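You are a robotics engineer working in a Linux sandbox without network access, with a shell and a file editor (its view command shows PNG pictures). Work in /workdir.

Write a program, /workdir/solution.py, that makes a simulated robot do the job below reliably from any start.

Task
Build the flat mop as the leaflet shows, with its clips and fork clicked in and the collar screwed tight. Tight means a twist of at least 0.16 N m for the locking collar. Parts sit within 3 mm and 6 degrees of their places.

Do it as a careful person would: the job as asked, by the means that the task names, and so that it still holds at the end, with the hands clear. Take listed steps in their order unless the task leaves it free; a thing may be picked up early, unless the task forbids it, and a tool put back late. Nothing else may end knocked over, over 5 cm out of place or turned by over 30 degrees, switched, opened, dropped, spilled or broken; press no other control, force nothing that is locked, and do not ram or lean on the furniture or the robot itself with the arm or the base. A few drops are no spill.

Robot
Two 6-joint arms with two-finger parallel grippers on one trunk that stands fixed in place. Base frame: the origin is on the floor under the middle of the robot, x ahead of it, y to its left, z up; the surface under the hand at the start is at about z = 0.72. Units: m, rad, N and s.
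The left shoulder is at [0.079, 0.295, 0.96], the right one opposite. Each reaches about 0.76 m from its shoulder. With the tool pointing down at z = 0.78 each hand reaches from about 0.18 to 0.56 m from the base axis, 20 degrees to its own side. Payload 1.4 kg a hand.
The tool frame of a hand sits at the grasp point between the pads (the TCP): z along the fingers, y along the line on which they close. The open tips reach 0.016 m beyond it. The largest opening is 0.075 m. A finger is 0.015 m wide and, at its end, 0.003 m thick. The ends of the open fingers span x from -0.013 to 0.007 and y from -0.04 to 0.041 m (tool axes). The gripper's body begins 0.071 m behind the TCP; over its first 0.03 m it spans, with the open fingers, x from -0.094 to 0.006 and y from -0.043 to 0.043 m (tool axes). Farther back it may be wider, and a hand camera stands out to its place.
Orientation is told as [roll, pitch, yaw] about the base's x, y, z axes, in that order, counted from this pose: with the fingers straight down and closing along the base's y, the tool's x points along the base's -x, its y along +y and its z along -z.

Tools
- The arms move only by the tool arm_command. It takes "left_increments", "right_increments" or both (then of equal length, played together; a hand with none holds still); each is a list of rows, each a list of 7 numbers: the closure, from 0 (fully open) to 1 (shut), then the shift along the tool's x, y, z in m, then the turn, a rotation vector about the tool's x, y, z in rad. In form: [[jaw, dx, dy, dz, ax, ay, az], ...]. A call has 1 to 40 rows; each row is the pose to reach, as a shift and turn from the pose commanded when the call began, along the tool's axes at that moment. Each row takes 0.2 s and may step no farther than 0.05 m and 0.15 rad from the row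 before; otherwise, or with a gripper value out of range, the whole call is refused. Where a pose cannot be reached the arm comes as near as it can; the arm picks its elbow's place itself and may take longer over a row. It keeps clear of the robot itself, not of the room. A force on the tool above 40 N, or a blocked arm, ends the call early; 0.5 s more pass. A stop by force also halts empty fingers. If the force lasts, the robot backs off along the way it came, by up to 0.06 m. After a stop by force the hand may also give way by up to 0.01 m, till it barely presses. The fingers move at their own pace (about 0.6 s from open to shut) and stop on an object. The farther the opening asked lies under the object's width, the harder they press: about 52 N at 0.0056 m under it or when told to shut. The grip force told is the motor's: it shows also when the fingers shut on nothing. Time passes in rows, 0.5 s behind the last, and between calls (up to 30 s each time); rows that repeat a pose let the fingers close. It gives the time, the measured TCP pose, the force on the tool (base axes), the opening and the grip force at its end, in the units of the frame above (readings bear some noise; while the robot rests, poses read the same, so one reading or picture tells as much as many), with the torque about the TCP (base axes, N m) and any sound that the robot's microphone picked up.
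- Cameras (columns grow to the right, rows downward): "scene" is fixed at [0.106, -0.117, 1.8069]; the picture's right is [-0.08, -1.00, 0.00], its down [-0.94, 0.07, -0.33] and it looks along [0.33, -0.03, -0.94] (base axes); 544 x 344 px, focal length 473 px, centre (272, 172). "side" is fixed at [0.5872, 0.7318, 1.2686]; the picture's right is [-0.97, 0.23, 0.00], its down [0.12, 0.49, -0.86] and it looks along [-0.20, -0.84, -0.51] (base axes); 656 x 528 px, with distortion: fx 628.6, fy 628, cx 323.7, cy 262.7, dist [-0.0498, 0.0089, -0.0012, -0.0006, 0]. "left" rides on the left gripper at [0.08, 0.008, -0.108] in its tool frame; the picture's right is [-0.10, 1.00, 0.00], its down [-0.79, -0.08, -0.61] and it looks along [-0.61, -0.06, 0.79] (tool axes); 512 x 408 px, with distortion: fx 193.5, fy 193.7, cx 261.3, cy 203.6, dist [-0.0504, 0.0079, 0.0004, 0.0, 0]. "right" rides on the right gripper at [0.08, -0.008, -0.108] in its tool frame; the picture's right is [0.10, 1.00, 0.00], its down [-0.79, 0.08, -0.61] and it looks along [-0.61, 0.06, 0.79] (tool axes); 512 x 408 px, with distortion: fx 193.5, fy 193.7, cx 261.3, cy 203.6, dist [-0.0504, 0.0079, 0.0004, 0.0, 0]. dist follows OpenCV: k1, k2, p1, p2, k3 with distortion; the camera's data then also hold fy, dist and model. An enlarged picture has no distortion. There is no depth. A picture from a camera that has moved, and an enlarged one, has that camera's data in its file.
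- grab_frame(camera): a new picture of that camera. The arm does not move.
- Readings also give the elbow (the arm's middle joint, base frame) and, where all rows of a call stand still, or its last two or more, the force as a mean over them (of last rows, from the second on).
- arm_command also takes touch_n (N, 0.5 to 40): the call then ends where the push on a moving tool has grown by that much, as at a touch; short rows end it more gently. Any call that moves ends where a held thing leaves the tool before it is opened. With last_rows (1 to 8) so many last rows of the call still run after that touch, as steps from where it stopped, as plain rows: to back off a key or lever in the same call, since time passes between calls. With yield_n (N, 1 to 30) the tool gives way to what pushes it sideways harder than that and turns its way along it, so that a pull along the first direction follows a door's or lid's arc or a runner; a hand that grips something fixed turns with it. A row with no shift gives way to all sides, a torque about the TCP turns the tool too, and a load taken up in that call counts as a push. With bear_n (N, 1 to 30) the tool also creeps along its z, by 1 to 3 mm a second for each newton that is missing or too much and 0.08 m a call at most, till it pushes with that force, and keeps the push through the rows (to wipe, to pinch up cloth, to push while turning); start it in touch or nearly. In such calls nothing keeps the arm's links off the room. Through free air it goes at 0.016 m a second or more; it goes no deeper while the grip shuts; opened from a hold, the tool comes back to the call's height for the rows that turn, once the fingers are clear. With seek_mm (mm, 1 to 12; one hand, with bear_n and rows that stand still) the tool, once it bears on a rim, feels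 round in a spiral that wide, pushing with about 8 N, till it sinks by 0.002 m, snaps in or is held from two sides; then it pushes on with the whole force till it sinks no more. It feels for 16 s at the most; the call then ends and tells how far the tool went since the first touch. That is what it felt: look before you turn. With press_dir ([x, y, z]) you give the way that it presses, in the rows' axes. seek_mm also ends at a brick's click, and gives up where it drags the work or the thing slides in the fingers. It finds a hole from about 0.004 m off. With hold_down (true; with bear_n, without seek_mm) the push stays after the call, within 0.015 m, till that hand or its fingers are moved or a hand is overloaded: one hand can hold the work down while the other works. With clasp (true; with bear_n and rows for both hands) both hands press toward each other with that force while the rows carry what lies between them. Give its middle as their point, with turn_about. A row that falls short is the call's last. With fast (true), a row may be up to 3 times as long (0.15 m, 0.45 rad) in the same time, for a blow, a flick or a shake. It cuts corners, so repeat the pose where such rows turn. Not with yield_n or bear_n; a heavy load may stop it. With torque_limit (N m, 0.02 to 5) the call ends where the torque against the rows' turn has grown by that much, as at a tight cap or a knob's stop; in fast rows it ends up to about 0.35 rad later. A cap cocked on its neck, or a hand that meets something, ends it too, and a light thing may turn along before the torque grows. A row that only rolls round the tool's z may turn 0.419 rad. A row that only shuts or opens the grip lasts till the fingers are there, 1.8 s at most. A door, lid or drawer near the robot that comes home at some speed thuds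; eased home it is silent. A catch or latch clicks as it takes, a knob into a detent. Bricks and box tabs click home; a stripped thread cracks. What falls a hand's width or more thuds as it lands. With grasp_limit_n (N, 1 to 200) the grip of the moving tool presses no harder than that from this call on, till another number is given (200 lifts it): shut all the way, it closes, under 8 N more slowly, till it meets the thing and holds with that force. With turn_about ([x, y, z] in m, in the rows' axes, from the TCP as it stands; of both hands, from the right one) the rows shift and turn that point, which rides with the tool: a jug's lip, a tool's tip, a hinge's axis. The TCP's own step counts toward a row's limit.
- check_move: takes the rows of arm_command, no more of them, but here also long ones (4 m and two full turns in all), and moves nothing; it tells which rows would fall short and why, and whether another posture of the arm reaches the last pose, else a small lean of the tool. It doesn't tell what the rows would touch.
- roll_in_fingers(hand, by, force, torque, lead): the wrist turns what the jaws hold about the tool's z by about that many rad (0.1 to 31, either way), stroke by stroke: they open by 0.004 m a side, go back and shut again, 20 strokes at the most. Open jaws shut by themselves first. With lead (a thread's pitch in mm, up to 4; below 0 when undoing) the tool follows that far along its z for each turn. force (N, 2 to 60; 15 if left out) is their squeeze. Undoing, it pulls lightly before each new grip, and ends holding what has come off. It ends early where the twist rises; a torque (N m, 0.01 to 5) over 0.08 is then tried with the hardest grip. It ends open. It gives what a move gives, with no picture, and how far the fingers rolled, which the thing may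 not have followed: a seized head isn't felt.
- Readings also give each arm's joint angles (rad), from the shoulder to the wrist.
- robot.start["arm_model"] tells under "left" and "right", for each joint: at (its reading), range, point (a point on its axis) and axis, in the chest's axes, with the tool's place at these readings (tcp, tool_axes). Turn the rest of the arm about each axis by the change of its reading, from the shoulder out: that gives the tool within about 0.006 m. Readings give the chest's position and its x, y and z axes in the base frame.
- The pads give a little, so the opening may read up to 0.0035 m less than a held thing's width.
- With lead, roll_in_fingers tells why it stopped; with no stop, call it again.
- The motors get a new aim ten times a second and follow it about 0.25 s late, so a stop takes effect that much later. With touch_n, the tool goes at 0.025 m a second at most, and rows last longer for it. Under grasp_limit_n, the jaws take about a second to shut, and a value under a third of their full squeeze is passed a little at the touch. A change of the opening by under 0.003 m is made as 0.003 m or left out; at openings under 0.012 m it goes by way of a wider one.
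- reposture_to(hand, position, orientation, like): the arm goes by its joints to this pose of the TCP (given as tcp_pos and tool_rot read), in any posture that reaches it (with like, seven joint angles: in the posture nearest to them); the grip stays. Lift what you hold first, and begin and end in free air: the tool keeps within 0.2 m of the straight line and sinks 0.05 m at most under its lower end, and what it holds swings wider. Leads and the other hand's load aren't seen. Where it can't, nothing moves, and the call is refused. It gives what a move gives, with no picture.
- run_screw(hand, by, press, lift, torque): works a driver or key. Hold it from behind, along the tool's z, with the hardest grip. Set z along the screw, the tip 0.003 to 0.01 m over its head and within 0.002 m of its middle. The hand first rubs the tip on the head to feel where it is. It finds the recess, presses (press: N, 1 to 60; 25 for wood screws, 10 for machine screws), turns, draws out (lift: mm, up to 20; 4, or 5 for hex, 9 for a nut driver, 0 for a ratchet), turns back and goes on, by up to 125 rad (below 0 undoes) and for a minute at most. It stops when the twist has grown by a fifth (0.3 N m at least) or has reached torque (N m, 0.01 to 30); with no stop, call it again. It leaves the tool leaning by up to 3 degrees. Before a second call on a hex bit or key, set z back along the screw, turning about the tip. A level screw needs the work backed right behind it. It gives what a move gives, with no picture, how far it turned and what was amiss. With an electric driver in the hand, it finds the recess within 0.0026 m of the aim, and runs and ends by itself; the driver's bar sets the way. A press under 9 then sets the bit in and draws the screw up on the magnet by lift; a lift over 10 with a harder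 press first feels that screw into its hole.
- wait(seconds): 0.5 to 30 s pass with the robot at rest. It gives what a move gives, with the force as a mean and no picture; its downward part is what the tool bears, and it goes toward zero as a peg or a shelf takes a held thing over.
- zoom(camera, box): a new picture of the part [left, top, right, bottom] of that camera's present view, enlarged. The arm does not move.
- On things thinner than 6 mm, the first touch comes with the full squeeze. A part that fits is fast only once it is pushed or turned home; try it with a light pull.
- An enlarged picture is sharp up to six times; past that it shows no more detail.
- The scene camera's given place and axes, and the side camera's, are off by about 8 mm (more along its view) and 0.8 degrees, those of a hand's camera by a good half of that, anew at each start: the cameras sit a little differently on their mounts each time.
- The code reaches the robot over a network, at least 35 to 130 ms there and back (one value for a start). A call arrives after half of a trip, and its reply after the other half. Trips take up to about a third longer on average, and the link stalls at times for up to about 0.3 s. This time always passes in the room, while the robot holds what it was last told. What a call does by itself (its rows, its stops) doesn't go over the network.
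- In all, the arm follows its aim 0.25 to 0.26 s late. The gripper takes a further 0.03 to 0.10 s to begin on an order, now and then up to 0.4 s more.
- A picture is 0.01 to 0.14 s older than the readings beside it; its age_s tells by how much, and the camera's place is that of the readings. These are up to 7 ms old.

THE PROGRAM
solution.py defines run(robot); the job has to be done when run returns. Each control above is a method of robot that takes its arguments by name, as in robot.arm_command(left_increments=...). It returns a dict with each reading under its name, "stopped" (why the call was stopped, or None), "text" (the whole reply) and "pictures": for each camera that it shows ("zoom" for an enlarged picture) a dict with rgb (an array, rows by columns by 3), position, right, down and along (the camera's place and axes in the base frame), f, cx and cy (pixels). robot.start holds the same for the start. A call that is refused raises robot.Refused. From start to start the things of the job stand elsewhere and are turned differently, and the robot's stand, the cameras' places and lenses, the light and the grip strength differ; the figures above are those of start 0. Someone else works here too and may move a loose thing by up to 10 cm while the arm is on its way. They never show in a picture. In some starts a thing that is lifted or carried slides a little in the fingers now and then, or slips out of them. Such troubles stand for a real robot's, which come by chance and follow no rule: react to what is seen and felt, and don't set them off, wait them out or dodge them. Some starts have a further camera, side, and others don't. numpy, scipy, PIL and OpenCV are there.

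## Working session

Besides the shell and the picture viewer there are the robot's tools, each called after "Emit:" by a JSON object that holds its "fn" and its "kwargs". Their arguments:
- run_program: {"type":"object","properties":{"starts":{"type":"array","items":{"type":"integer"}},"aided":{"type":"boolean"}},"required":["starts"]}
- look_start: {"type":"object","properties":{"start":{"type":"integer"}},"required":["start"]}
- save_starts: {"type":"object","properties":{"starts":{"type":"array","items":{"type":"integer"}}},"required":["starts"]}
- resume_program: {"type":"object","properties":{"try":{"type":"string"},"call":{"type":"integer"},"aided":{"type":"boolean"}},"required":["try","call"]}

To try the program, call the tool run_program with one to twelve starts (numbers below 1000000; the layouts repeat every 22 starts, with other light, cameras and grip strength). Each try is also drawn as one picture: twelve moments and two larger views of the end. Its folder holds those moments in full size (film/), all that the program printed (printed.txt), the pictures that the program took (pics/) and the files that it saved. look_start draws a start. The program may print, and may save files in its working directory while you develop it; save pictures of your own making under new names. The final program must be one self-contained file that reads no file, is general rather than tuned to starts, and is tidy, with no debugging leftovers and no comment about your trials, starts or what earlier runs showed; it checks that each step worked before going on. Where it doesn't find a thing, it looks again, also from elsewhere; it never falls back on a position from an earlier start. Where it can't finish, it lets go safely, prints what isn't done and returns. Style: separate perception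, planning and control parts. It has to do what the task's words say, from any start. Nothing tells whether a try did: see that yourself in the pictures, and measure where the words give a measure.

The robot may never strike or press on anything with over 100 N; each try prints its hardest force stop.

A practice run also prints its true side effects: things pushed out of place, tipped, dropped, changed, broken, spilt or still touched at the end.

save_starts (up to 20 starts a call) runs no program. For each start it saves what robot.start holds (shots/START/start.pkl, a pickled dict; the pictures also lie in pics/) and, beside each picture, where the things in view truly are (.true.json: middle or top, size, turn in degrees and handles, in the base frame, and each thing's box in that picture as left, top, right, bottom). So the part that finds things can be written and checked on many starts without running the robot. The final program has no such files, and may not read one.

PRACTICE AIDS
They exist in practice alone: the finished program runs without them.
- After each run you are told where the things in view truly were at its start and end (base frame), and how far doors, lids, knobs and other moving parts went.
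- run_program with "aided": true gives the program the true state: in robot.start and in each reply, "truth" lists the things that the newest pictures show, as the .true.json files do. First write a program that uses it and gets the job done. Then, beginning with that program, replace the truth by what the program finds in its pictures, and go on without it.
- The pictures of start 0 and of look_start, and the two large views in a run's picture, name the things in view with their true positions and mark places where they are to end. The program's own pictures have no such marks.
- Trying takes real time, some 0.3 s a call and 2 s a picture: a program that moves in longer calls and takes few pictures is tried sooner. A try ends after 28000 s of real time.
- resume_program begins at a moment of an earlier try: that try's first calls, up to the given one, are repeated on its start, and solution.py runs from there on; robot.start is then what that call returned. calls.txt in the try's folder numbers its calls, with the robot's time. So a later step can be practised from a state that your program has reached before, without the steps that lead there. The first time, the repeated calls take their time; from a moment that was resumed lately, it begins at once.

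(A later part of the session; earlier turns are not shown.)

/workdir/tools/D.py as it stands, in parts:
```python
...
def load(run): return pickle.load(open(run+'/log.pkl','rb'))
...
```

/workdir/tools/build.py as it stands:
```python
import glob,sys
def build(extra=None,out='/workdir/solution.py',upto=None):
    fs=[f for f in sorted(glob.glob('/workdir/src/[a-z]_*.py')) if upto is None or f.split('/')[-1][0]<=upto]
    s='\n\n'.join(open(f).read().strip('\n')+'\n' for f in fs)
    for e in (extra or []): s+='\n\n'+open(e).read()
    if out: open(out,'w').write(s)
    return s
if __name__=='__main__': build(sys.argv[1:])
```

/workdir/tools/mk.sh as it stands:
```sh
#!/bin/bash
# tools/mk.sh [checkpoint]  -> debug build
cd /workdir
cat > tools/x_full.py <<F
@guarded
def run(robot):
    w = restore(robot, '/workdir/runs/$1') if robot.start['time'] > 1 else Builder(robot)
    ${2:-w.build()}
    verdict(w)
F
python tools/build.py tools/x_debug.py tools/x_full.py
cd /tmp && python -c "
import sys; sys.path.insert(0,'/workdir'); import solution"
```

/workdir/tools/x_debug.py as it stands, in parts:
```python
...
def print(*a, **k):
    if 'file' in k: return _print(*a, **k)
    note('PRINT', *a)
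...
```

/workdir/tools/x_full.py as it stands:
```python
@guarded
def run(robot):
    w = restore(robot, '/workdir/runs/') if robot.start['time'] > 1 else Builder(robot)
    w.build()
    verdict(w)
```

Emit:
{"fn": "run_program", "kwargs": {"starts": [20,21,42,43,98,99,100,101,111,117], "aided": false}}

```text
start 20: the program ran to its end; ended at 1571 s after 921 calls; force stops 0; side effects: none; picture: runs/067_start20/film.png
truly, at the start (base frame, m): mop plate middle [0.387, -0.145, 0.729], turned -89.0 degrees; handle socket middle [0.491, -0.117, 0.759], turned -68.0 degrees; pivot pin middle [0.546, 0.022, 0.728], turned 151.0 degrees; handle tube middle [0.448, -0.359, 0.834], turned -98.0 degrees; cloth clip middle [0.503, 0.107, 0.73], turned -140.0 degrees; cloth clip middle [0.429, 0.057, 0.73], turned -156.0 degrees; cloth clip middle [0.584, -0.232, 0.73], turned -83.0 degrees; cloth clip middle [0.607, -0.126, 0.73], turned -57.0 degrees; swivel fork middle [0.26, -0.018, 0.736], turned -130.0 degrees; locking collar middle [0.545, -0.333, 0.733], turned -104.0 degrees; brown card box right side middle [0.422, 0.537, 0.721], turned to 0.0 degrees (shut 90.0, open 0.0); brown card box right back ear middle [0.422, 0.428, 0.721], turned to 0.0 degrees (shut 90.0, open 0.0); handle stand middle [0.448, -0.359, 0.745], turned -98.0 degrees; brown card box right front ear middle [0.422, 0.646, 0.721], turned to -0.0 degrees (shut 90.0, open 0.0); brown card box middle [0.533, 0.536, 0.721], turned 180.0 degrees; brown card box right lid wing middle [0.432, 0.321, 0.721], turned to 0.0 degrees (shut 90.0, open 0.0)
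truly, at the end (base frame, m): mop plate middle [0.386, -0.147, 0.729], turned -90.0 degrees; handle socket middle [0.386, -0.147, 0.783], turned 87.0 degrees; pivot pin middle [0.386, -0.136, 0.762], turned 91.0 degrees; handle tube middle [0.386, -0.147, 0.888], turned 133.0 degrees; cloth clip middle [0.409, -0.242, 0.739], turned 123.0 degrees; cloth clip middle [0.408, -0.052, 0.739], turned 28.0 degrees; cloth clip middle [0.363, -0.242, 0.739], turned -115.0 degrees; cloth clip middle [0.362, -0.052, 0.739], turned -28.0 degrees; swivel fork middle [0.386, -0.147, 0.751], turned 90.0 degrees; locking collar middle [0.386, -0.147, 0.817], turned -105.0 degrees; handle stand middle [0.448, -0.359, 0.745], turned -98.0 degrees; brown card box right back ear middle [0.422, 0.428, 0.721], turned to 0.0 degrees (shut 90.0, open 0.0); brown card box right lid wing middle [0.432, 0.321, 0.721], turned to 0.0 degrees (shut 90.0, open 0.0); brown card box right side middle [0.422, 0.537, 0.721], turned to 0.0 degrees (shut 90.0, open 0.0); brown card box lid middle [0.533, 0.324, 0.721], turned to 0.0 degrees (shut 90.0, open 0.0); brown card box back wall middle [0.533, 0.428, 0.721], turned to -0.0 degrees (shut 90.0, open 0.0)
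truly, parts that move: brown card box right side turns from 90 (shut) to 0 (open) degrees: 0 at the start, 0 to 0 on the way, 0 at the end; brown card box right back ear turns from 90 (shut) to 0 (open) degrees: 0 at the start, 0 to 0 on the way, 0 at the end; brown card box right front ear turns from 90 (shut) to 0 (open) degrees: -0 at the start, -0 to -0 on the way, -0 at the end; brown card box right lid wing turns from 90 (shut) to 0 (open) degrees: 0 at the start, 0 to 0 on the way, 0 at the end; brown card box lid turns from 90 (shut) to 0 (open) degrees: 0 at the start, 0 to 0 on the way, 0 at the end; brown card box back wall turns from 90 (shut) to 0 (open) degrees: -0 at the start, -0 to -0 on the way, -0 at the end; brown card box lid flap turns from 90 (shut) to 0 (open) degrees: 0 at the start, 0 to 0 on the way, 0 at the end; brown card box left lid wing turns from 90 (shut) to 0 (open) degrees: 0 at the start, 0 to 0 on the way, 0 at the end
The clip has clicked in.
The clip has clicked in.
The clip has clicked in.
The clip has clicked in.
The fork has clicked in.
The socket is on.
The pin is on.
The tube is on.
The collar is on.
The collar has taken a twist of 0.24 N m.
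Done.

start 21: the program ran to its end; ended at 1870 s after 1177 calls; force stops 0; side effects: none; picture: runs/067_start21/film.png
truly, at the start (base frame, m): mop plate middle [0.355, -0.146, 0.729], turned -2.0 degrees; handle socket middle [0.501, -0.444, 0.759], turned 24.0 degrees; pivot pin middle [0.614, -0.129, 0.728], turned -179.0 degrees; handle tube middle [0.467, -0.291, 0.834], turned -107.0 degrees; cloth clip middle [0.472, -0.015, 0.73], turned -23.0 degrees; cloth clip middle [0.544, 0.009, 0.73], turned -151.0 degrees; cloth clip middle [0.506, 0.063, 0.73], turned -21.0 degrees; cloth clip middle [0.591, -0.182, 0.73], turned -13.0 degrees; swivel fork middle [0.459, 0.188, 0.736], turned 116.0 degrees; locking collar middle [0.48, -0.378, 0.733], turned 41.0 degrees; handle stand middle [0.467, -0.291, 0.745], turned -107.0 degrees; brown card box lid flap middle [0.533, 0.275, 0.721], turned to 0.0 degrees (shut 90.0, open 0.0); brown card box right lid wing middle [0.432, 0.371, 0.721], turned to 0.0 degrees (shut 90.0, open 0.0); brown card box lid middle [0.533, 0.374, 0.721], turned to 0.0 degrees (shut 90.0, open 0.0); brown card box right back ear middle [0.422, 0.478, 0.721], turned to 0.0 degrees (shut 90.0, open 0.0); brown card box left lid wing middle [0.634, 0.371, 0.721], turned to 0.0 degrees (shut 90.0, open 0.0)
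truly, at the end (base frame, m): mop plate middle [0.355, -0.147, 0.729], turned -2.0 degrees; handle socket middle [0.355, -0.147, 0.783], turned -6.0 degrees; pivot pin middle [0.366, -0.148, 0.762], turned -3.0 degrees; handle tube middle [0.355, -0.147, 0.888], turned 144.0 degrees; cloth clip middle [0.261, -0.12, 0.739], turned -66.0 degrees; cloth clip middle [0.449, -0.174, 0.739], turned -12.0 degrees; cloth clip middle [0.451, -0.128, 0.739], turned -109.0 degrees; cloth clip middle [0.259, -0.166, 0.739], turned 100.0 degrees; swivel fork middle [0.355, -0.147, 0.751], turned 177.0 degrees; locking collar middle [0.355, -0.147, 0.817], turned 151.0 degrees; brown card box right lid wing middle [0.432, 0.371, 0.722], turned to 0.0 degrees (shut 90.0, open 0.0); handle stand middle [0.467, -0.291, 0.745], turned -107.0 degrees; brown card box right back ear middle [0.422, 0.478, 0.721], turned to 0.0 degrees (shut 90.0, open 0.0); brown card box right side middle [0.422, 0.587, 0.721], turned to 0.0 degrees (shut 90.0, open 0.0); brown card box lid middle [0.533, 0.374, 0.722], turned to 0.0 degrees (shut 90.0, open 0.0); brown card box lid flap middle [0.533, 0.275, 0.721], turned to -0.0 degrees (shut 90.0, open 0.0)
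truly, parts that move: brown card box lid flap turns from 90 (shut) to 0 (open) degrees: 0 at the start, 0 to 0 on the way, -0 at the end; brown card box right lid wing turns from 90 (shut) to 0 (open) degrees: 0 at the start, 0 to 0 on the way, 0 at the end; brown card box lid turns from 90 (shut) to 0 (open) degrees: 0 at the start, 0 to 0 on the way, 0 at the end; brown card box right back ear turns from 90 (shut) to 0 (open) degrees: 0 at the start, 0 to 0 on the way, 0 at the end; brown card box left lid wing turns from 90 (shut) to 0 (open) degrees: 0 at the start, 0 to 0 on the way, 0 at the end; brown card box right side turns from 90 (shut) to 0 (open) degrees: 0 at the start, 0 to 0 on the way, 0 at the end; brown card box back wall turns from 90 (shut) to 0 (open) degrees: -0 at the start, -0 to -0 on the way, 0 at the end
The clip has clicked in.
The clip has clicked in.
The clip has clicked in.
The clip has clicked in.
The fork has clicked in.
The socket is on.
The pin is on.
Trouble: something holds up the right hand.
Trouble: something holds up the right hand.
Trouble: something holds up the right hand.
Trouble: something holds up the right hand.
Trouble: something holds up the right hand.
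Trouble: something holds up the right hand.
Trouble: the tube is not in its seat.
Trouble: the tube is not where it was.
The tube is on.
The collar is on.
The collar has taken a twist of 0.23 N m.
Done.

start 42: the program ran to its end; ended at 1736 s after 1044 calls; force stops 0; side effects: none; picture: runs/067_start42/film.png
truly, at the start (base frame, m): mop plate middle [0.387, -0.145, 0.729], turned -89.0 degrees; handle socket middle [0.491, -0.117, 0.759], turned -68.0 degrees; pivot pin middle [0.546, 0.022, 0.728], turned 151.0 degrees; handle tube middle [0.448, -0.359, 0.834], turned -98.0 degrees; cloth clip middle [0.503, 0.107, 0.73], turned -140.0 degrees; cloth clip middle [0.429, 0.057, 0.73], turned -156.0 degrees; cloth clip middle [0.584, -0.232, 0.73], turned -83.0 degrees; cloth clip middle [0.607, -0.126, 0.73], turned -57.0 degrees; swivel fork middle [0.26, -0.018, 0.736], turned -130.0 degrees; locking collar middle [0.545, -0.333, 0.733], turned -104.0 degrees; handle stand middle [0.448, -0.359, 0.745], turned -98.0 degrees; brown card box lid flap middle [0.533, 0.225, 0.721], turned to 0.0 degrees (shut 90.0, open 0.0); brown card box right lid wing middle [0.432, 0.321, 0.721], turned to 0.0 degrees (shut 90.0, open 0.0); brown card box lid middle [0.533, 0.324, 0.721], turned to 0.0 degrees (shut 90.0, open 0.0); brown card box right back ear middle [0.422, 0.428, 0.721], turned to 0.0 degrees (shut 90.0, open 0.0)
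truly, at the end (base frame, m): mop plate middle [0.378, -0.155, 0.729], turned -90.0 degrees; handle socket middle [0.378, -0.155, 0.783], turned 87.0 degrees; pivot pin middle [0.378, -0.144, 0.762], turned 90.0 degrees; handle tube middle [0.378, -0.155, 0.888], turned 130.0 degrees; cloth clip middle [0.355, -0.06, 0.739], turned -11.0 degrees; cloth clip middle [0.401, -0.061, 0.739], turned -154.0 degrees; cloth clip middle [0.401, -0.25, 0.739], turned -148.0 degrees; cloth clip middle [0.355, -0.25, 0.739], turned -31.0 degrees; swivel fork middle [0.378, -0.155, 0.751], turned 90.0 degrees; locking collar middle [0.378, -0.155, 0.817], turned 122.0 degrees; handle stand middle [0.448, -0.359, 0.745], turned -98.0 degrees; brown card box right back ear middle [0.422, 0.428, 0.721], turned to 0.0 degrees (shut 90.0, open 0.0); brown card box right lid wing middle [0.432, 0.321, 0.721], turned to 0.0 degrees (shut 90.0, open 0.0); brown card box right side middle [0.422, 0.537, 0.721], turned to 0.0 degrees (shut 90.0, open 0.0); brown card box lid middle [0.533, 0.324, 0.721], turned to 0.0 degrees (shut 90.0, open 0.0); brown card box back wall middle [0.533, 0.428, 0.721], turned to -0.0 degrees (shut 90.0, open 0.0)
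truly, parts that move: brown card box lid flap turns from 90 (shut) to 0 (open) degrees: 0 at the start, 0 to 0 on the way, 0 at the end; brown card box right lid wing turns from 90 (shut) to 0 (open) degrees: 0 at the start, 0 to 0 on the way, 0 at the end; brown card box lid turns from 90 (shut) to 0 (open) degrees: 0 at the start, 0 to 0 on the way, 0 at the end; brown card box right back ear turns from 90 (shut) to 0 (open) degrees: 0 at the start, 0 to 0 on the way, 0 at the end; brown card box right side turns from 90 (shut) to 0 (open) degrees: 0 at the start, 0 to 0 on the way, 0 at the end; brown card box back wall turns from 90 (shut) to 0 (open) degrees: -0 at the start, -0 to -0 on the way, -0 at the end; brown card box left lid wing turns from 90 (shut) to 0 (open) degrees: 0 at the start, 0 to 0 on the way, 0 at the end
The clip has clicked in.
Trouble: the clip is not where it was.
The clip has clicked in.
The clip has clicked in.
The clip has clicked in.
The fork has clicked in.
The socket is on.
The pin is on.
The tube is on.
The collar is on.
The collar has taken a twist of 0.25 N m.
Done.

start 43: the program ran to its end; ended at 1557 s after 901 calls; force stops 0; side effects: none; picture: runs/067_start43/film.png
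truly, at the start (base frame, m): mop plate middle [0.355, -0.146, 0.729], turned -2.0 degrees; handle socket middle [0.501, -0.444, 0.759], turned 24.0 degrees; pivot pin middle [0.614, -0.129, 0.728], turned -179.0 degrees; handle tube middle [0.467, -0.291, 0.834], turned -107.0 degrees; cloth clip middle [0.472, -0.015, 0.73], turned -23.0 degrees; cloth clip middle [0.544, 0.009, 0.73], turned -151.0 degrees; cloth clip middle [0.506, 0.063, 0.73], turned -21.0 degrees; cloth clip middle [0.591, -0.182, 0.73], turned -13.0 degrees; swivel fork middle [0.459, 0.188, 0.736], turned 116.0 degrees; locking collar middle [0.48, -0.378, 0.733], turned 41.0 degrees; brown card box lid flap middle [0.533, 0.275, 0.721], turned to 0.0 degrees (shut 90.0, open 0.0); brown card box right lid wing middle [0.432, 0.371, 0.721], turned to 0.0 degrees (shut 90.0, open 0.0); handle stand middle [0.467, -0.291, 0.745], turned -107.0 degrees; brown card box lid middle [0.533, 0.374, 0.721], turned to 0.0 degrees (shut 90.0, open 0.0); brown card box right back ear middle [0.422, 0.478, 0.721], turned to 0.0 degrees (shut 90.0, open 0.0)
truly, at the end (base frame, m): mop plate middle [0.354, -0.146, 0.729], turned -3.0 degrees; handle socket middle [0.354, -0.146, 0.783], turned -7.0 degrees; pivot pin middle [0.366, -0.147, 0.762], turned -4.0 degrees; handle tube middle [0.354, -0.146, 0.888], turned -82.0 degrees; cloth clip middle [0.448, -0.173, 0.739], turned -166.0 degrees; cloth clip middle [0.26, -0.119, 0.739], turned 48.0 degrees; cloth clip middle [0.258, -0.165, 0.739], turned 154.0 degrees; cloth clip middle [0.45, -0.127, 0.739], turned 134.0 degrees; swivel fork middle [0.354, -0.146, 0.751], turned 176.0 degrees; locking collar middle [0.354, -0.146, 0.817], turned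 38.0 degrees; brown card box right lid wing middle [0.432, 0.371, 0.721], turned to 0.0 degrees (shut 90.0, open 0.0); handle stand middle [0.467, -0.291, 0.745], turned -107.0 degrees; brown card box right back ear middle [0.422, 0.478, 0.721], turned to 0.0 degrees (shut 90.0, open 0.0); brown card box right side middle [0.422, 0.587, 0.721], turned to 0.0 degrees (shut 90.0, open 0.0); brown card box lid middle [0.533, 0.374, 0.721], turned to 0.0 degrees (shut 90.0, open 0.0); brown card box lid flap middle [0.533, 0.275, 0.721], turned to 0.0 degrees (shut 90.0, open 0.0)
truly, parts that move: brown card box lid flap turns from 90 (shut) to 0 (open) degrees: 0 at the start, 0 to 0 on the way, 0 at the end; brown card box right lid wing turns from 90 (shut) to 0 (open) degrees: 0 at the start, 0 to 0 on the way, 0 at the end; brown card box lid turns from 90 (shut) to 0 (open) degrees: 0 at the start, 0 to 0 on the way, 0 at the end; brown card box right back ear turns from 90 (shut) to 0 (open) degrees: 0 at the start, 0 to 0 on the way, 0 at the end; brown card box right side turns from 90 (shut) to 0 (open) degrees: 0 at the start, 0 to 0 on the way, 0 at the end; brown card box left lid wing turns from 90 (shut) to 0 (open) degrees: 0 at the start, 0 to 0 on the way, 0 at the end; brown card box back wall turns from 90 (shut) to 0 (open) degrees: -0 at the start, -0 to -0 on the way, -0 at the end
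The clip has clicked in.
The clip has clicked in.
The clip has clicked in.
The clip has clicked in.
The fork has clicked in.
The socket is on.
The pin is on.
The tube is on.
The collar is on.
The collar has taken a twist of 0.27 N m.
Done.

start 98: the program ran to its end; ended at 1540 s after 908 calls; force stops 0; side effects: none; picture: runs/067_start98/film.png
truly, at the start (base frame, m): mop plate middle [0.434, -0.162, 0.729], turned 30.0 degrees; handle socket middle [0.457, -0.32, 0.759], turned 105.0 degrees; pivot pin middle [0.716, -0.194, 0.728], turned 158.0 degrees; handle tube middle [0.549, -0.399, 0.834], turned -110.0 degrees; cloth clip middle [0.499, 0.085, 0.73], turned -88.0 degrees; cloth clip middle [0.441, 0.045, 0.73], turned -83.0 degrees; cloth clip middle [0.621, -0.092, 0.73], turned 168.0 degrees; cloth clip middle [0.72, 0.083, 0.73], turned 35.0 degrees; swivel fork middle [0.356, 0.121, 0.736], turned 83.0 degrees; locking collar middle [0.31, -0.406, 0.733], turned 99.0 degrees; brown card box lid flap middle [0.533, 0.275, 0.721], turned to 0.0 degrees (shut 90.0, open 0.0); brown card box right lid wing middle [0.432, 0.371, 0.721], turned to 0.0 degrees (shut 90.0, open 0.0); handle stand middle [0.549, -0.399, 0.745], turned -110.0 degrees; brown card box lid middle [0.533, 0.374, 0.721], turned to 0.0 degrees (shut 90.0, open 0.0); brown card box right back ear middle [0.422, 0.478, 0.721], turned to 0.0 degrees (shut 90.0, open 0.0)
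truly, at the end (base frame, m): mop plate middle [0.427, -0.166, 0.729], turned 29.0 degrees; handle socket middle [0.428, -0.166, 0.783], turned 26.0 degrees; pivot pin middle [0.437, -0.161, 0.762], turned 29.0 degrees; handle tube middle [0.427, -0.166, 0.888], turned 132.0 degrees; cloth clip middle [0.522, -0.14, 0.739], turned -97.0 degrees; cloth clip middle [0.333, -0.193, 0.739], turned -66.0 degrees; cloth clip middle [0.499, -0.1, 0.739], turned -118.0 degrees; cloth clip middle [0.356, -0.233, 0.739], turned 10.0 degrees; swivel fork middle [0.427, -0.166, 0.751], turned 29.0 degrees; locking collar middle [0.428, -0.166, 0.817], turned 159.0 degrees; brown card box right lid wing middle [0.432, 0.371, 0.721], turned to 0.0 degrees (shut 90.0, open 0.0); brown card box right back ear middle [0.422, 0.478, 0.721], turned to 0.0 degrees (shut 90.0, open 0.0); handle stand middle [0.549, -0.399, 0.745], turned -110.0 degrees; brown card box right side middle [0.422, 0.587, 0.721], turned to 0.0 degrees (shut 90.0, open 0.0); brown card box lid middle [0.533, 0.374, 0.721], turned to 0.0 degrees (shut 90.0, open 0.0); brown card box lid flap middle [0.533, 0.275, 0.721], turned to 0.0 degrees (shut 90.0, open 0.0)
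truly, parts that move: brown card box lid flap turns from 90 (shut) to 0 (open) degrees: 0 at the start, 0 to 0 on the way, 0 at the end; brown card box right lid wing turns from 90 (shut) to 0 (open) degrees: 0 at the start, 0 to 0 on the way, 0 at the end; brown card box lid turns from 90 (shut) to 0 (open) degrees: 0 at the start, 0 to 0 on the way, 0 at the end; brown card box right back ear turns from 90 (shut) to 0 (open) degrees: 0 at the start, 0 to 0 on the way, 0 at the end; brown card box right side turns from 90 (shut) to 0 (open) degrees: 0 at the start, 0 to 0 on the way, 0 at the end; brown card box left lid wing turns from 90 (shut) to 0 (open) degrees: 0 at the start, 0 to 0 on the way, 0 at the end; brown card box back wall turns from 90 (shut) to 0 (open) degrees: -0 at the start, -0 to -0 on the way, -0 at the end; brown card box left back ear turns from 90 (shut) to 0 (open) degrees: 0 at the start, 0 to 0 on the way, 0 at the end
The clip has clicked in.
The clip has clicked in.
The clip has clicked in.
The clip has clicked in.
The fork has clicked in.
The socket is on.
The pin is on.
The tube is on.
The collar is on.
The collar has taken a twist of 0.23 N m.
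Done.

start 99: the program ran to its end; ended at 1450 s after 896 calls; force stops 0; side effects: none; picture: runs/067_start99/film.png
truly, at the start (base frame, m): mop plate middle [0.487, -0.126, 0.729], turned 3.0 degrees; handle socket middle [0.414, -0.275, 0.759], turned 55.0 degrees; pivot pin middle [0.487, -0.262, 0.728], turned 123.0 degrees; handle tube middle [0.532, -0.391, 0.834], turned -70.0 degrees; cloth clip middle [0.533, -0.023, 0.73], turned -131.0 degrees; cloth clip middle [0.455, 0.165, 0.73], turned -172.0 degrees; cloth clip middle [0.455, -0.004, 0.73], turned -124.0 degrees; cloth clip middle [0.71, 0.095, 0.73], turned 50.0 degrees; swivel fork middle [0.63, 0.086, 0.736], turned 49.0 degrees; locking collar middle [0.295, -0.412, 0.733], turned 42.0 degrees; brown card box right back ear middle [0.422, 0.478, 0.721], turned to 0.0 degrees (shut 90.0, open 0.0); brown card box right lid wing middle [0.432, 0.371, 0.721], turned to 0.0 degrees (shut 90.0, open 0.0); brown card box right side middle [0.422, 0.587, 0.721], turned to 0.0 degrees (shut 90.0, open 0.0); handle stand middle [0.532, -0.391, 0.745], turned -70.0 degrees; brown card box back wall middle [0.533, 0.478, 0.721], turned to -0.0 degrees (shut 90.0, open 0.0); brown card box lid middle [0.533, 0.374, 0.721], turned to 0.0 degrees (shut 90.0, open 0.0)
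truly, at the end (base frame, m): mop plate middle [0.494, -0.126, 0.729], turned 2.0 degrees; handle socket middle [0.494, -0.126, 0.783], turned -1.0 degrees; pivot pin middle [0.483, -0.126, 0.762], turned -178.0 degrees; handle tube middle [0.494, -0.126, 0.888], turned 111.0 degrees; cloth clip middle [0.4, -0.152, 0.739], turned 49.0 degrees; cloth clip middle [0.588, -0.099, 0.739], turned 131.0 degrees; cloth clip middle [0.59, -0.145, 0.739], turned -5.0 degrees; cloth clip middle [0.398, -0.106, 0.739], turned 107.0 degrees; swivel fork middle [0.494, -0.126, 0.751], turned -178.0 degrees; locking collar middle [0.494, -0.126, 0.817], turned 177.0 degrees; brown card box right lid wing middle [0.432, 0.371, 0.721], turned to 0.0 degrees (shut 90.0, open 0.0); brown card box right back ear middle [0.422, 0.478, 0.721], turned to 0.0 degrees (shut 90.0, open 0.0); handle stand middle [0.521, -0.392, 0.745], turned -66.0 degrees; brown card box right side middle [0.422, 0.587, 0.721], turned to 0.0 degrees (shut 90.0, open 0.0); brown card box lid middle [0.533, 0.374, 0.721], turned to 0.0 degrees (shut 90.0, open 0.0); brown card box lid flap middle [0.533, 0.275, 0.721], turned to 0.0 degrees (shut 90.0, open 0.0)
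truly, parts that move: brown card box right back ear turns from 90 (shut) to 0 (open) degrees: 0 at the start, 0 to 0 on the way, 0 at the end; brown card box right lid wing turns from 90 (shut) to 0 (open) degrees: 0 at the start, 0 to 0 on the way, 0 at the end; brown card box right side turns from 90 (shut) to 0 (open) degrees: 0 at the start, 0 to 0 on the way, 0 at the end; brown card box back wall turns from 90 (shut) to 0 (open) degrees: -0 at the start, -0 to -0 on the way, -0 at the end; brown card box lid turns from 90 (shut) to 0 (open) degrees: 0 at the start, 0 to 0 on the way, 0 at the end; brown card box lid flap turns from 90 (shut) to 0 (open) degrees: 0 at the start, 0 to 0 on the way, 0 at the end; brown card box left lid wing turns from 90 (shut) to 0 (open) degrees: 0 at the start, 0 to 0 on the way, 0 at the end; brown card box left back ear turns from 90 (shut) to 0 (open) degrees: 0 at the start, 0 to 0 on the way, 0 at the end
The clip has clicked in.
The clip has clicked in.
The clip has clicked in.
The clip has clicked in.
The fork has clicked in.
The socket is on.
The pin is on.
The tube is on.
The collar is on.
The collar has taken a twist of 0.23 N m.
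Done.

start 100: the program ran to its end; ended at 1551 s after 921 calls; force stops 0; side effects: none; picture: runs/067_start100/film.png
truly, at the start (base frame, m): mop plate middle [0.373, 0.054, 0.729], turned 75.0 degrees; handle socket middle [0.576, -0.122, 0.759], turned -88.0 degrees; pivot pin middle [0.543, -0.319, 0.728], turned -37.0 degrees; handle tube middle [0.602, -0.199, 0.834], turned -77.0 degrees; cloth clip middle [0.539, 0.019, 0.73], turned 41.0 degrees; cloth clip middle [0.524, 0.306, 0.73], turned 4.0 degrees; cloth clip middle [0.733, 0.169, 0.73], turned -70.0 degrees; cloth clip middle [0.471, 0.306, 0.73], turned 158.0 degrees; swivel fork middle [0.313, 0.282, 0.736], turned -175.0 degrees; locking collar middle [0.37, -0.148, 0.733], turned 111.0 degrees; handle stand middle [0.602, -0.199, 0.745], turned -77.0 degrees; brown card box lid flap middle [0.583, 0.425, 0.721], turned to 0.0 degrees (shut 90.0, open 0.0); brown card box right lid wing middle [0.482, 0.521, 0.721], turned to 0.0 degrees (shut 90.0, open 0.0)
truly, at the end (base frame, m): mop plate middle [0.367, 0.055, 0.729], turned 74.0 degrees; handle socket middle [0.367, 0.055, 0.783], turned -109.0 degrees; pivot pin middle [0.37, 0.065, 0.762], turned 74.0 degrees; handle tube middle [0.367, 0.055, 0.888], turned 90.0 degrees; cloth clip middle [0.371, 0.153, 0.739], turned -14.0 degrees; cloth clip middle [0.363, -0.043, 0.739], turned -48.0 degrees; cloth clip middle [0.319, -0.03, 0.739], turned 153.0 degrees; cloth clip middle [0.415, 0.14, 0.739], turned 51.0 degrees; swivel fork middle [0.367, 0.055, 0.751], turned 74.0 degrees; locking collar middle [0.367, 0.055, 0.817], turned 123.0 degrees; brown card box right lid wing middle [0.482,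 0.521, 0.721], turned to 0.0 degrees (shut 90.0, open 0.0)
truly, parts that move: brown card box lid flap turns from 90 (shut) to 0 (open) degrees: 0 at the start, 0 to 0 on the way, 0 at the end; brown card box right lid wing turns from 90 (shut) to 0 (open) degrees: 0 at the start, 0 to 0 on the way, 0 at the end; brown card box lid turns from 90 (shut) to 0 (open) degrees: 0 at the start, 0 to 0 on the way, 0 at the end; brown card box left lid wing turns from 90 (shut) to 0 (open) degrees: 0 at the start, 0 to 0 on the way, 0 at the end; brown card box right back ear turns from 90 (shut) to 0 (open) degrees: 0 at the start, 0 to 0 on the way, 0 at the end; brown card box back wall turns from 90 (shut) to 0 (open) degrees: -0 at the start, -0 to -0 on the way, -0 at the end
The clip has clicked in.
The clip has clicked in.
The clip has clicked in.
The clip has clicked in.
The fork has clicked in.
The socket is on.
The pin is on.
The tube is on.
The collar is on.
The collar has taken a twist of 0.24 N m.
Done.

start 101: the program ran to its end; ended at 1401 s after 863 calls; force stops 0; side effects: none; picture: runs/067_start101/film.png
truly, at the start (base frame, m): mop plate middle [0.402, -0.19, 0.729], turned -93.0 degrees; handle socket middle [0.576, -0.238, 0.759], turned 36.0 degrees; pivot pin middle [0.584, -0.079, 0.728], turned 1.0 degrees; handle tube middle [0.488, -0.466, 0.834], turned -112.0 degrees; cloth clip middle [0.488, 0.098, 0.73], turned -113.0 degrees; cloth clip middle [0.498, 0.015, 0.73], turned 145.0 degrees; cloth clip middle [0.465, 0.154, 0.73], turned -157.0 degrees; cloth clip middle [0.411, -0.009, 0.73], turned 130.0 degrees; swivel fork middle [0.291, 0.109, 0.736], turned -96.0 degrees; locking collar middle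 [0.46, -0.382, 0.733], turned -95.0 degrees; handle stand middle [0.488, -0.466, 0.745], turned -112.0 degrees; brown card box right lid wing middle [0.432, 0.321, 0.721], turned to 0.0 degrees (shut 90.0, open 0.0); brown card box lid flap middle [0.533, 0.225, 0.721], turned to 0.0 degrees (shut 90.0, open 0.0)
truly, at the end (base frame, m): mop plate middle [0.398, -0.192, 0.729], turned -94.0 degrees; handle socket middle [0.398, -0.192, 0.783], turned 84.0 degrees; pivot pin middle [0.399, -0.181, 0.762], turned 87.0 degrees; handle tube middle [0.398, -0.192, 0.888], turned -71.0 degrees; cloth clip middle [0.428, -0.099, 0.739], turned -120.0 degrees; cloth clip middle [0.369, -0.285, 0.739], turned -103.0 degrees; cloth clip middle [0.382, -0.096, 0.739], turned -68.0 degrees; cloth clip middle [0.415, -0.289, 0.739], turned 13.0 degrees; swivel fork middle [0.398, -0.192, 0.751], turned 87.0 degrees; locking collar middle [0.398, -0.192, 0.817], turned -159.0 degrees; brown card box right back ear middle [0.422, 0.428, 0.721], turned to 0.0 degrees (shut 90.0, open 0.0); brown card box right lid wing middle [0.432, 0.321, 0.721], turned to 0.0 degrees (shut 90.0, open 0.0); handle stand middle [0.488, -0.466, 0.745], turned -112.0 degrees; brown card box right side middle [0.422, 0.537, 0.721], turned to 0.0 degrees (shut 90.0, open 0.0); brown card box lid middle [0.533, 0.324, 0.721], turned to 0.0 degrees (shut 90.0, open 0.0); brown card box back wall middle [0.533, 0.428, 0.721], turned to -0.0 degrees (shut 90.0, open 0.0)
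truly, parts that move: brown card box right lid wing turns from 90 (shut) to 0 (open) degrees: 0 at the start, 0 to 0 on the way, 0 at the end; brown card box lid flap turns from 90 (shut) to 0 (open) degrees: 0 at the start, 0 to 0 on the way, 0 at the end; brown card box right back ear turns from 90 (shut) to 0 (open) degrees: 0 at the start, 0 to 0 on the way, 0 at the end; brown card box right side turns from 90 (shut) to 0 (open) degrees: 0 at the start, 0 to 0 on the way, 0 at the end; brown card box lid turns from 90 (shut) to 0 (open) degrees: 0 at the start, 0 to 0 on the way, 0 at the end; brown card box back wall turns from 90 (shut) to 0 (open) degrees: -0 at the start, -0 to -0 on the way, -0 at the end; brown card box left lid wing turns from 90 (shut) to 0 (open) degrees: 0 at the start, 0 to 0 on the way, 0 at the end
Trouble: the clip is not where it was.
The clip has clicked in.
The clip has clicked in.
The clip has clicked in.
The clip has clicked in.
The fork has clicked in.
The socket is on.
The pin is on.
The tube is on.
The collar is on.
The collar has taken a twist of 0.24 N m.
Done.

start 111: the program ran to its end; ended at 1556 s after 916 calls; force stops 0; side effects: none; picture: runs/067_start111/film.png
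truly, at the start (base frame, m): mop plate middle [0.397, 0.024, 0.729], turned 4.0 degrees; handle socket middle [0.461, -0.096, 0.759], turned -173.0 degrees; pivot pin middle [0.461, -0.404, 0.728], turned -160.0 degrees; handle tube middle [0.426, -0.32, 0.834], turned -110.0 degrees; cloth clip middle [0.517, -0.094, 0.73], turned -105.0 degrees; cloth clip middle [0.4, 0.238, 0.73], turned 35.0 degrees; cloth clip middle [0.58, -0.03, 0.73], turned 121.0 degrees; cloth clip middle [0.587, -0.136, 0.73], turned 141.0 degrees; swivel fork middle [0.578, 0.166, 0.736], turned 140.0 degrees; locking collar middle [0.562, -0.285, 0.733], turned -62.0 degrees; handle stand middle [0.426, -0.32, 0.745], turned -110.0 degrees; brown card box lid flap middle [0.533, 0.325, 0.721], turned to 0.0 degrees (shut 90.0, open 0.0); brown card box right lid wing middle [0.432, 0.421, 0.721], turned to 0.0 degrees (shut 90.0, open 0.0); brown card box lid middle [0.533, 0.424, 0.721], turned to 0.0 degrees (shut 90.0, open 0.0)
truly, at the end (base frame, m): mop plate middle [0.396, 0.023, 0.729], turned 3.0 degrees; handle socket middle [0.396, 0.023, 0.783], turned -179.0 degrees; pivot pin middle [0.407, 0.023, 0.762], turned 4.0 degrees; handle tube middle [0.396, 0.023, 0.888], turned -23.0 degrees; cloth clip middle [0.3, 0.04, 0.739], turned -83.0 degrees; cloth clip middle [0.492, 0.005, 0.739], turned 15.0 degrees; cloth clip middle [0.489, 0.051, 0.739], turned 168.0 degrees; cloth clip middle [0.302, -0.006, 0.739], turned -143.0 degrees; swivel fork middle [0.396, 0.023, 0.751], turned 3.0 degrees; locking collar middle [0.396, 0.023, 0.817], turned -68.0 degrees; handle stand middle [0.424, -0.32, 0.745], turned -110.0 degrees; brown card box right lid wing middle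 [0.432, 0.421, 0.721], turned to 0.0 degrees (shut 90.0, open 0.0); brown card box right back ear middle [0.422, 0.528, 0.721], turned to 0.0 degrees (shut 90.0, open 0.0); brown card box lid flap middle [0.533, 0.325, 0.721], turned to 0.0 degrees (shut 90.0, open 0.0); brown card box lid middle [0.533, 0.424, 0.721], turned to 0.0 degrees (shut 90.0, open 0.0); brown card box right side middle [0.422, 0.637, 0.721], turned to 0.0 degrees (shut 90.0, open 0.0)
truly, parts that move: brown card box lid flap turns from 90 (shut) to 0 (open) degrees: 0 at the start, 0 to 0 on the way, 0 at the end; brown card box right lid wing turns from 90 (shut) to 0 (open) degrees: 0 at the start, 0 to 0 on the way, 0 at the end; brown card box lid turns from 90 (shut) to 0 (open) degrees: 0 at the start, 0 to 0 on the way, 0 at the end; brown card box right back ear turns from 90 (shut) to 0 (open) degrees: 0 at the start, 0 to 0 on the way, 0 at the end; brown card box right side turns from 90 (shut) to 0 (open) degrees: 0 at the start, 0 to 0 on the way, 0 at the end; brown card box left lid wing turns from 90 (shut) to 0 (open) degrees: 0 at the start, 0 to 0 on the way, 0 at the end; brown card box back wall turns from 90 (shut) to 0 (open) degrees: -0 at the start, -0 to -0 on the way, -0 at the end
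The clip has clicked in.
The clip has clicked in.
The clip has clicked in.
The clip has clicked in.
The fork has clicked in.
The socket is on.
The pin is on.
The tube is on.
The collar is on.
The collar has taken a twist of 0.23 N m.
Done.

start 117: the program ran to its end; ended at 1426 s after 863 calls; force stops 0; side effects: none; picture: runs/067_start117/film.png
truly, at the start (base frame, m): mop plate middle [0.409, -0.045, 0.729], turned 0.0 degrees; handle socket middle [0.421, -0.249, 0.759], turned -46.0 degrees; pivot pin middle [0.436, -0.326, 0.728], turned 151.0 degrees; handle tube middle [0.575, -0.222, 0.834], turned -80.0 degrees; cloth clip middle [0.392, 0.312, 0.73], turned 156.0 degrees; cloth clip middle [0.629, 0.0, 0.73], turned 110.0 degrees; cloth clip middle [0.495, 0.203, 0.73], turned -143.0 degrees; cloth clip middle [0.546, 0.108, 0.73], turned 71.0 degrees; swivel fork middle [0.356, 0.185, 0.736], turned 109.0 degrees; locking collar middle [0.477, -0.187, 0.733], turned 83.0 degrees; handle stand middle [0.575, -0.222, 0.745], turned -80.0 degrees
truly, at the end (base frame, m): mop plate middle [0.406, -0.045, 0.729], turned 0.0 degrees; handle socket middle [0.406, -0.045, 0.783], turned 177.0 degrees; pivot pin middle [0.417, -0.045, 0.762], turned 0.0 degrees; handle tube middle [0.406, -0.045, 0.888], turned -47.0 degrees; cloth clip middle [0.501, -0.022, 0.739], turned 110.0 degrees; cloth clip middle [0.311, -0.021, 0.739], turned 146.0 degrees; cloth clip middle [0.311, -0.067, 0.739], turned 72.0 degrees; cloth clip middle [0.501, -0.068, 0.739], turned 143.0 degrees; swivel fork middle [0.406, -0.045, 0.751], turned 0.0 degrees; locking collar middle [0.406, -0.045, 0.817], turned 142.0 degrees; brown card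 box right lid wing middle [0.482, 0.521, 0.721], turned to 0.0 degrees (shut 90.0, open 0.0)
truly, parts that move: brown card box right lid wing turns from 90 (shut) to 0 (open) degrees: 0 at the start, 0 to 0 on the way, 0 at the end; brown card box lid flap turns from 90 (shut) to 0 (open) degrees: 0 at the start, 0 to 0 on the way, 0 at the end; brown card box lid turns from 90 (shut) to 0 (open) degrees: 0 at the start, 0 to 0 on the way, 0 at the end; brown card box left lid wing turns from 90 (shut) to 0 (open) degrees: 0 at the start, 0 to 0 on the way, 0 at the end; brown card box right back ear turns from 90 (shut) to 0 (open) degrees: 0 at the start, 0 to 0 on the way, 0 at the end; brown card box back wall turns from 90 (shut) to 0 (open) degrees: -0 at the start, -0 to -0 on the way, -0 at the end
The clip has clicked in.
The clip has clicked in.
The clip has clicked in.
The clip has clicked in.
The fork has clicked in.
The socket is on.
The pin is on.
The tube is on.
The collar is on.
The collar has taken a twist of 0.23 N m.
Done.
```

View /workdir/runs/067_start21/film.png

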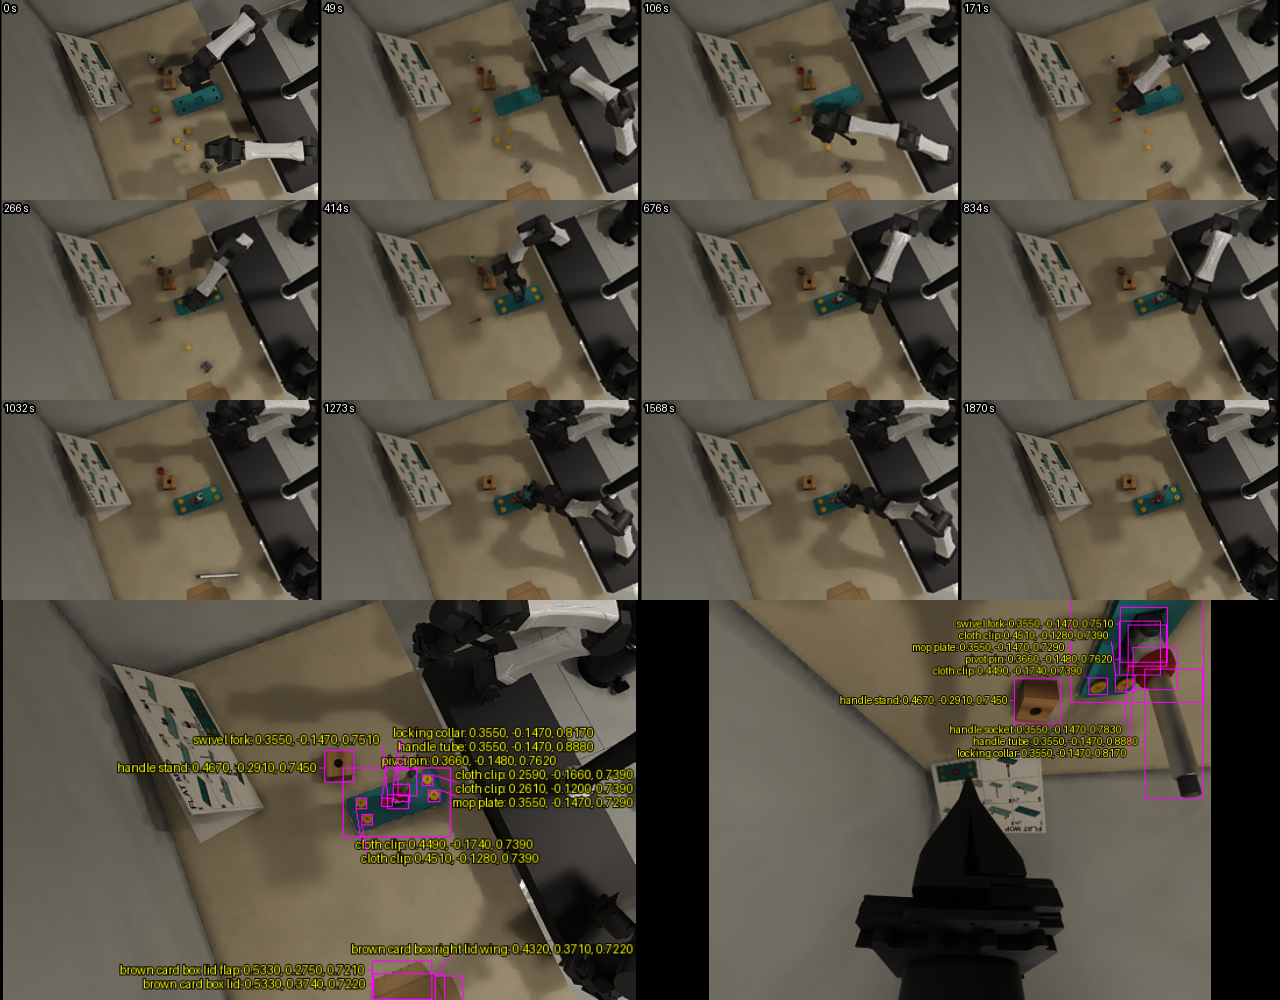

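```bash
cd /workdir && cp solution.py final_067.py; cat src/h_control.py; python - <<'E'
L=[l.split() for l in open(f'runs/067_start21/calls.txt')]
run=0
for i,l in enumerate(L):
    if l[3]=='zoom': run+=1
    else:
        if run>=5: print('zoom run ends at',l[0],l[1],run)
        run=0
E
```

```text
# =============================================================================
# Control: the arms
# =============================================================================

ROW_SHIFT, ROW_TURN, MOST_ROWS, MOST_CALLS = 0.04, 0.11, 40, 20


def eased(count):
    """Shares of a way for that many rows, the first and last ones shorter."""
    steps = np.minimum(np.minimum(np.arange(count), np.arange(count)[::-1]) + 1.0, 2)
    return np.cumsum(steps) / steps.sum()


def joint_rows(hand, start, goal, pace=1.0):
    shares = np.linspace(0, 1, 41)
    T = forward(hand, start + np.outer(shares, goal - start))
    turns = Rotation.from_matrix(T[1:, :3, :3] @ T[:-1, :3, :3].transpose(0, 2, 1)).magnitude()
    effort = np.maximum(np.linalg.norm(np.diff(T[:, :3, 3], axis=0), axis=1) / ROW_SHIFT, turns / ROW_TURN) / pace
    effort = np.r_[0, np.cumsum(effort + 1e-9)]
    shares = np.interp(eased(int(effort[-1]) + 2) * effort[-1], effort, shares)
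    return list(forward(hand, start + np.outer(shares, goal - start)))


class Arm:
    """One soft arm. It is told true poses, which its calibration turns into those of its readings.

    Its aim is the pose last commanded, which is only guessed after a call that has stopped or fallen short. Its
    lead is how far the joints' aims had to be ahead of them, against weight and friction, at the last stop in free air.
    """

    def __init__(self, link, hand, calibration):
        self.link, self.hand, self.calibration = link, hand, calibration
        self.closure, self.lead = 1 - self.width / WIDEST, np.zeros(6)
        self.aim, self.guessed = self.reading, False

    def read(self, name):
        return np.array(self.link.readings[f"{self.hand}_{name}"], float)

    @property
    def reading(self):
        return pose(Rotation.from_euler("xyz", self.read("tool_rot")).as_matrix() @ TOOL_DOWN, self.read("tcp_pos"))

    @property
    def tool(self):
        return self.calibration.tool(self.hand, self.reading)

    @property
    def joints(self):
        return inverse(self.hand, self.tool)[0]

    @property
    def width(self):
        return float(self.read("gripper_width"))

    def posture(self, tool=None):
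        """The joint readings, now or when the tool has this pose."""
        return (inverse(self.hand, self.reading) if tool is None else self.calibration.posture(self.hand, tool))[0]

    def play(self, aims, leaning=False):
        """Runs through the aims in as many calls as they need; tells if it got through, as a leaning arm need not."""
        for _ in range(MOST_CALLS):
            steps = inv(self.aim) @ np.array(aims[:MOST_ROWS])
            turns = Rotation.from_matrix(steps[:, :3, :3]).as_rotvec()
            count = np.argmax(np.r_[np.linalg.norm(turns, axis=1), np.inf] > 2)
            rows = np.c_[np.full(len(steps), np.clip(self.closure, 0, 1)), steps[:, :3, 3], turns][:count]
            reply = self.link.call("arm_command", **{f"{self.hand}_increments": rows.tolist()})
            stopped, short = reply["stopped"], re.search(r"out of reach.*?row (\d+)", reply["text"])
            played, aims = aims[:count], aims[count:]
            self.aim = played[-1]
            if stopped or short:
                self.aim, self.guessed = played[int(short[1]) - 1] if leaning and not stopped else self.reading, True
                if leaning:
                    return False
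                if stopped:
                    raise Trouble(f"the {self.hand} arm {stopped}")
                aims = aims and joint_rows(self.hand, self.posture(), inverse(self.hand, aims[0])[0]) + aims[1:]
            if not aims:
                return True
        raise Trouble(f"the {self.hand} arm does not get there")

    def follow(self, postures, pace=1.0, leaning=False):
        postures = [inverse(self.hand, self.aim)[0], *postures]
        aims = [T for a, b in zip(postures, postures[1:]) for T in joint_rows(self.hand, a, b, pace)]
        return self.play(aims + aims[-1:] * 2, leaning)

    def travel(self, route):
        """Follows a route through free air, where the aim is known to lie by the reading."""
        if self.guessed:
            self.aim, self.guessed = self.reading, False
        postures = [self.posture(T) for T in forward(self.hand, route[1:])]
        self.follow(np.clip(postures, JOINT_LOW + 0.02, JOINT_HIGH - 0.02))

    def slide(self, tool, step=0.012):
        """Goes straight to a pose, keeping the lead that the joints' aims have now."""
        start, q = self.tool, self.posture()
        lead, way = inverse(self.hand, self.aim)[0] - q, gap(start, tool)
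        count = int(max(np.linalg.norm(way[:3]) / step, np.linalg.norm(way[3:]) / (0.6 * ROW_TURN),
                        np.abs(self.posture(tool) - q).max() / (8 * step))) + 1
        aims = [forward(self.hand, self.posture(nudge(start, way * (k + 1) / count)) + lead) for k in range(count)]
        self.play(aims + aims[-1:] * 2)

    def exert(self, force, point, tool=None):
        """Leans on what the hand touches, here or at a pose, with about this force at a point; tells if it could."""
        q = self.posture(tool)
        return self.follow([q + self.lead + give(self.hand, q, point, force)], 0.3, leaning=True)

    def relax(self):
        self.follow([self.posture() + self.lead], 0.4)

    def open_to(self, width):
        self.closure = 1 - min(width, WIDEST) / WIDEST
        self.play([self.aim])

    @contextmanager
    def way_back(self, width=None):
        """If the work within fails, the hand opens to the width, if one is given, and goes back to where it is now."""
        start = self.tool
        try:
            yield
        except Trouble:
            self.relax()
            if width:
                self.open_to(width)
            self.slide(start, 0.006)
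            raise


class Approach:
    """Stops of an arm near one pose, each with a run-up in which every joint moves as it will along the way.

    So play and friction act alike at each stop, and what the aim must lead by is learnt from the earlier ones.
    """

    def __init__(self, arm, tool, way):
        back = arm.posture(shift(-0.012 * unit(way)) @ tool) - arm.posture(tool)
        self.arm, self.way, self.leads = arm, unit(way), []
        self.run_up = np.where(back < -0.002, -1, 1) * np.clip(np.abs(back), 0.018, 0.07)

    def settle(self, tool, tolerance=np.inf, point=PADS):
        """Comes to the pose, again and again till a point of the tool is that near its line."""
        arm, goal, misses = self.arm, self.arm.posture(tool), []
        for attempt in range(6):
            aim = goal + (np.mean(self.leads[-4:], axis=0) if self.leads else 0)
            arm.follow([aim + self.run_up, aim + self.run_up, aim], 0.5)
            self.leads.append(aim - arm.posture())
            miss = apply(arm.tool, point) - apply(tool, point)
            note("   settle", miss * 1000)
            if np.hypot(np.linalg.norm(np.cross(miss, self.way)), miss @ self.way / 4) < tolerance * (1 + attempt / 4):
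                break
            misses.append(np.linalg.norm(miss))
            if attempt > 1 and min(misses[-2:]) > 6 * MM:
                raise Trouble(f"something holds up the {arm.hand} hand")
        arm.lead = np.mean(self.leads[-2:], axis=0)
        note("   lead", arm.lead * 1000, "run", np.sign(self.run_up), "q", goal, (arm.aim - arm.reading)[:3, 3] * 1000)


class Link:
    """The connection to the robot, with its newest readings and whether the last catch heard took or gave way."""

    def __init__(self, robot):
        self.robot, self.readings, self.latched = robot, robot.start, False

    def call(self, name, **arguments):
        try:
            reply = getattr(self.robot, name)(**arguments)
        except self.robot.Refused as refusal:
            raise Trouble(f"{name} was refused: {refusal}") from refusal
        for sound in re.findall("snap|click|pop", " ".join(re.findall("heard: (.*)", reply["text"]))):
            self.latched = sound != "pop"
        if "left_tcp_pos" in reply:
            self.readings = reply
        return reply
zoom run ends at 23 22.1 8
zoom run ends at 56 75.3 7
zoom run ends at 476 770.6 7
zoom run ends at 498 801.0 7
zoom run ends at 520 831.3 7
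zoom run ends at 555 882.6 7
zoom run ends at 577 913.8 7
zoom run ends at 599 945.2 7
zoom run ends at 648 1010.0 7
zoom run ends at 667 1044.2 7
```

```bash
cd /workdir && tools/mk.sh '' 'until(w, 8)' && python - <<'E'
import cv2,glob,numpy as np,os
fs=[f for f in sorted(glob.glob('runs/067_start21/pics/*_zoom.png'),key=lambda f:int(os.path.basename(f).split('_')[0])) if 420<=int(os.path.basename(f).split('_')[0])<=680]
import json
keep=[f for f in fs if json.load(open(f[:-3]+'json'))['position'][2]<1.5]
print([os.path.basename(f)[:3] for f in keep])
ims=[]
for f in keep[:35]:
    im=cv2.resize(((cv2.imread(f)/255.)**.7*255).astype(np.uint8),(228,190)); cv2.putText(im,os.path.basename(f)[:3],(4,20),0,.7,(0,255,255),2); ims.append(im)
while len(ims)%7: ims.append(ims[0]*0)
cv2.imwrite('view/a.png',np.vstack([np.hstack(ims[i:i+7]) for i in range(0,len(ims),7)]))
E
```

```text
['421', '428', '431', '432', '434', '435', '439', '440', '444', '445', '467', '468', '473', '474', '507', '508', '518', '526', '530', '531', '541', '549', '553', '554', '563', '571', '576', '577', '581', '582', '589', '590', '599', '607', '612', '613', '622', '630', '634', '635', '645', '653', '657', '658', '660', '661', '667', '668', '673', '674']
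```

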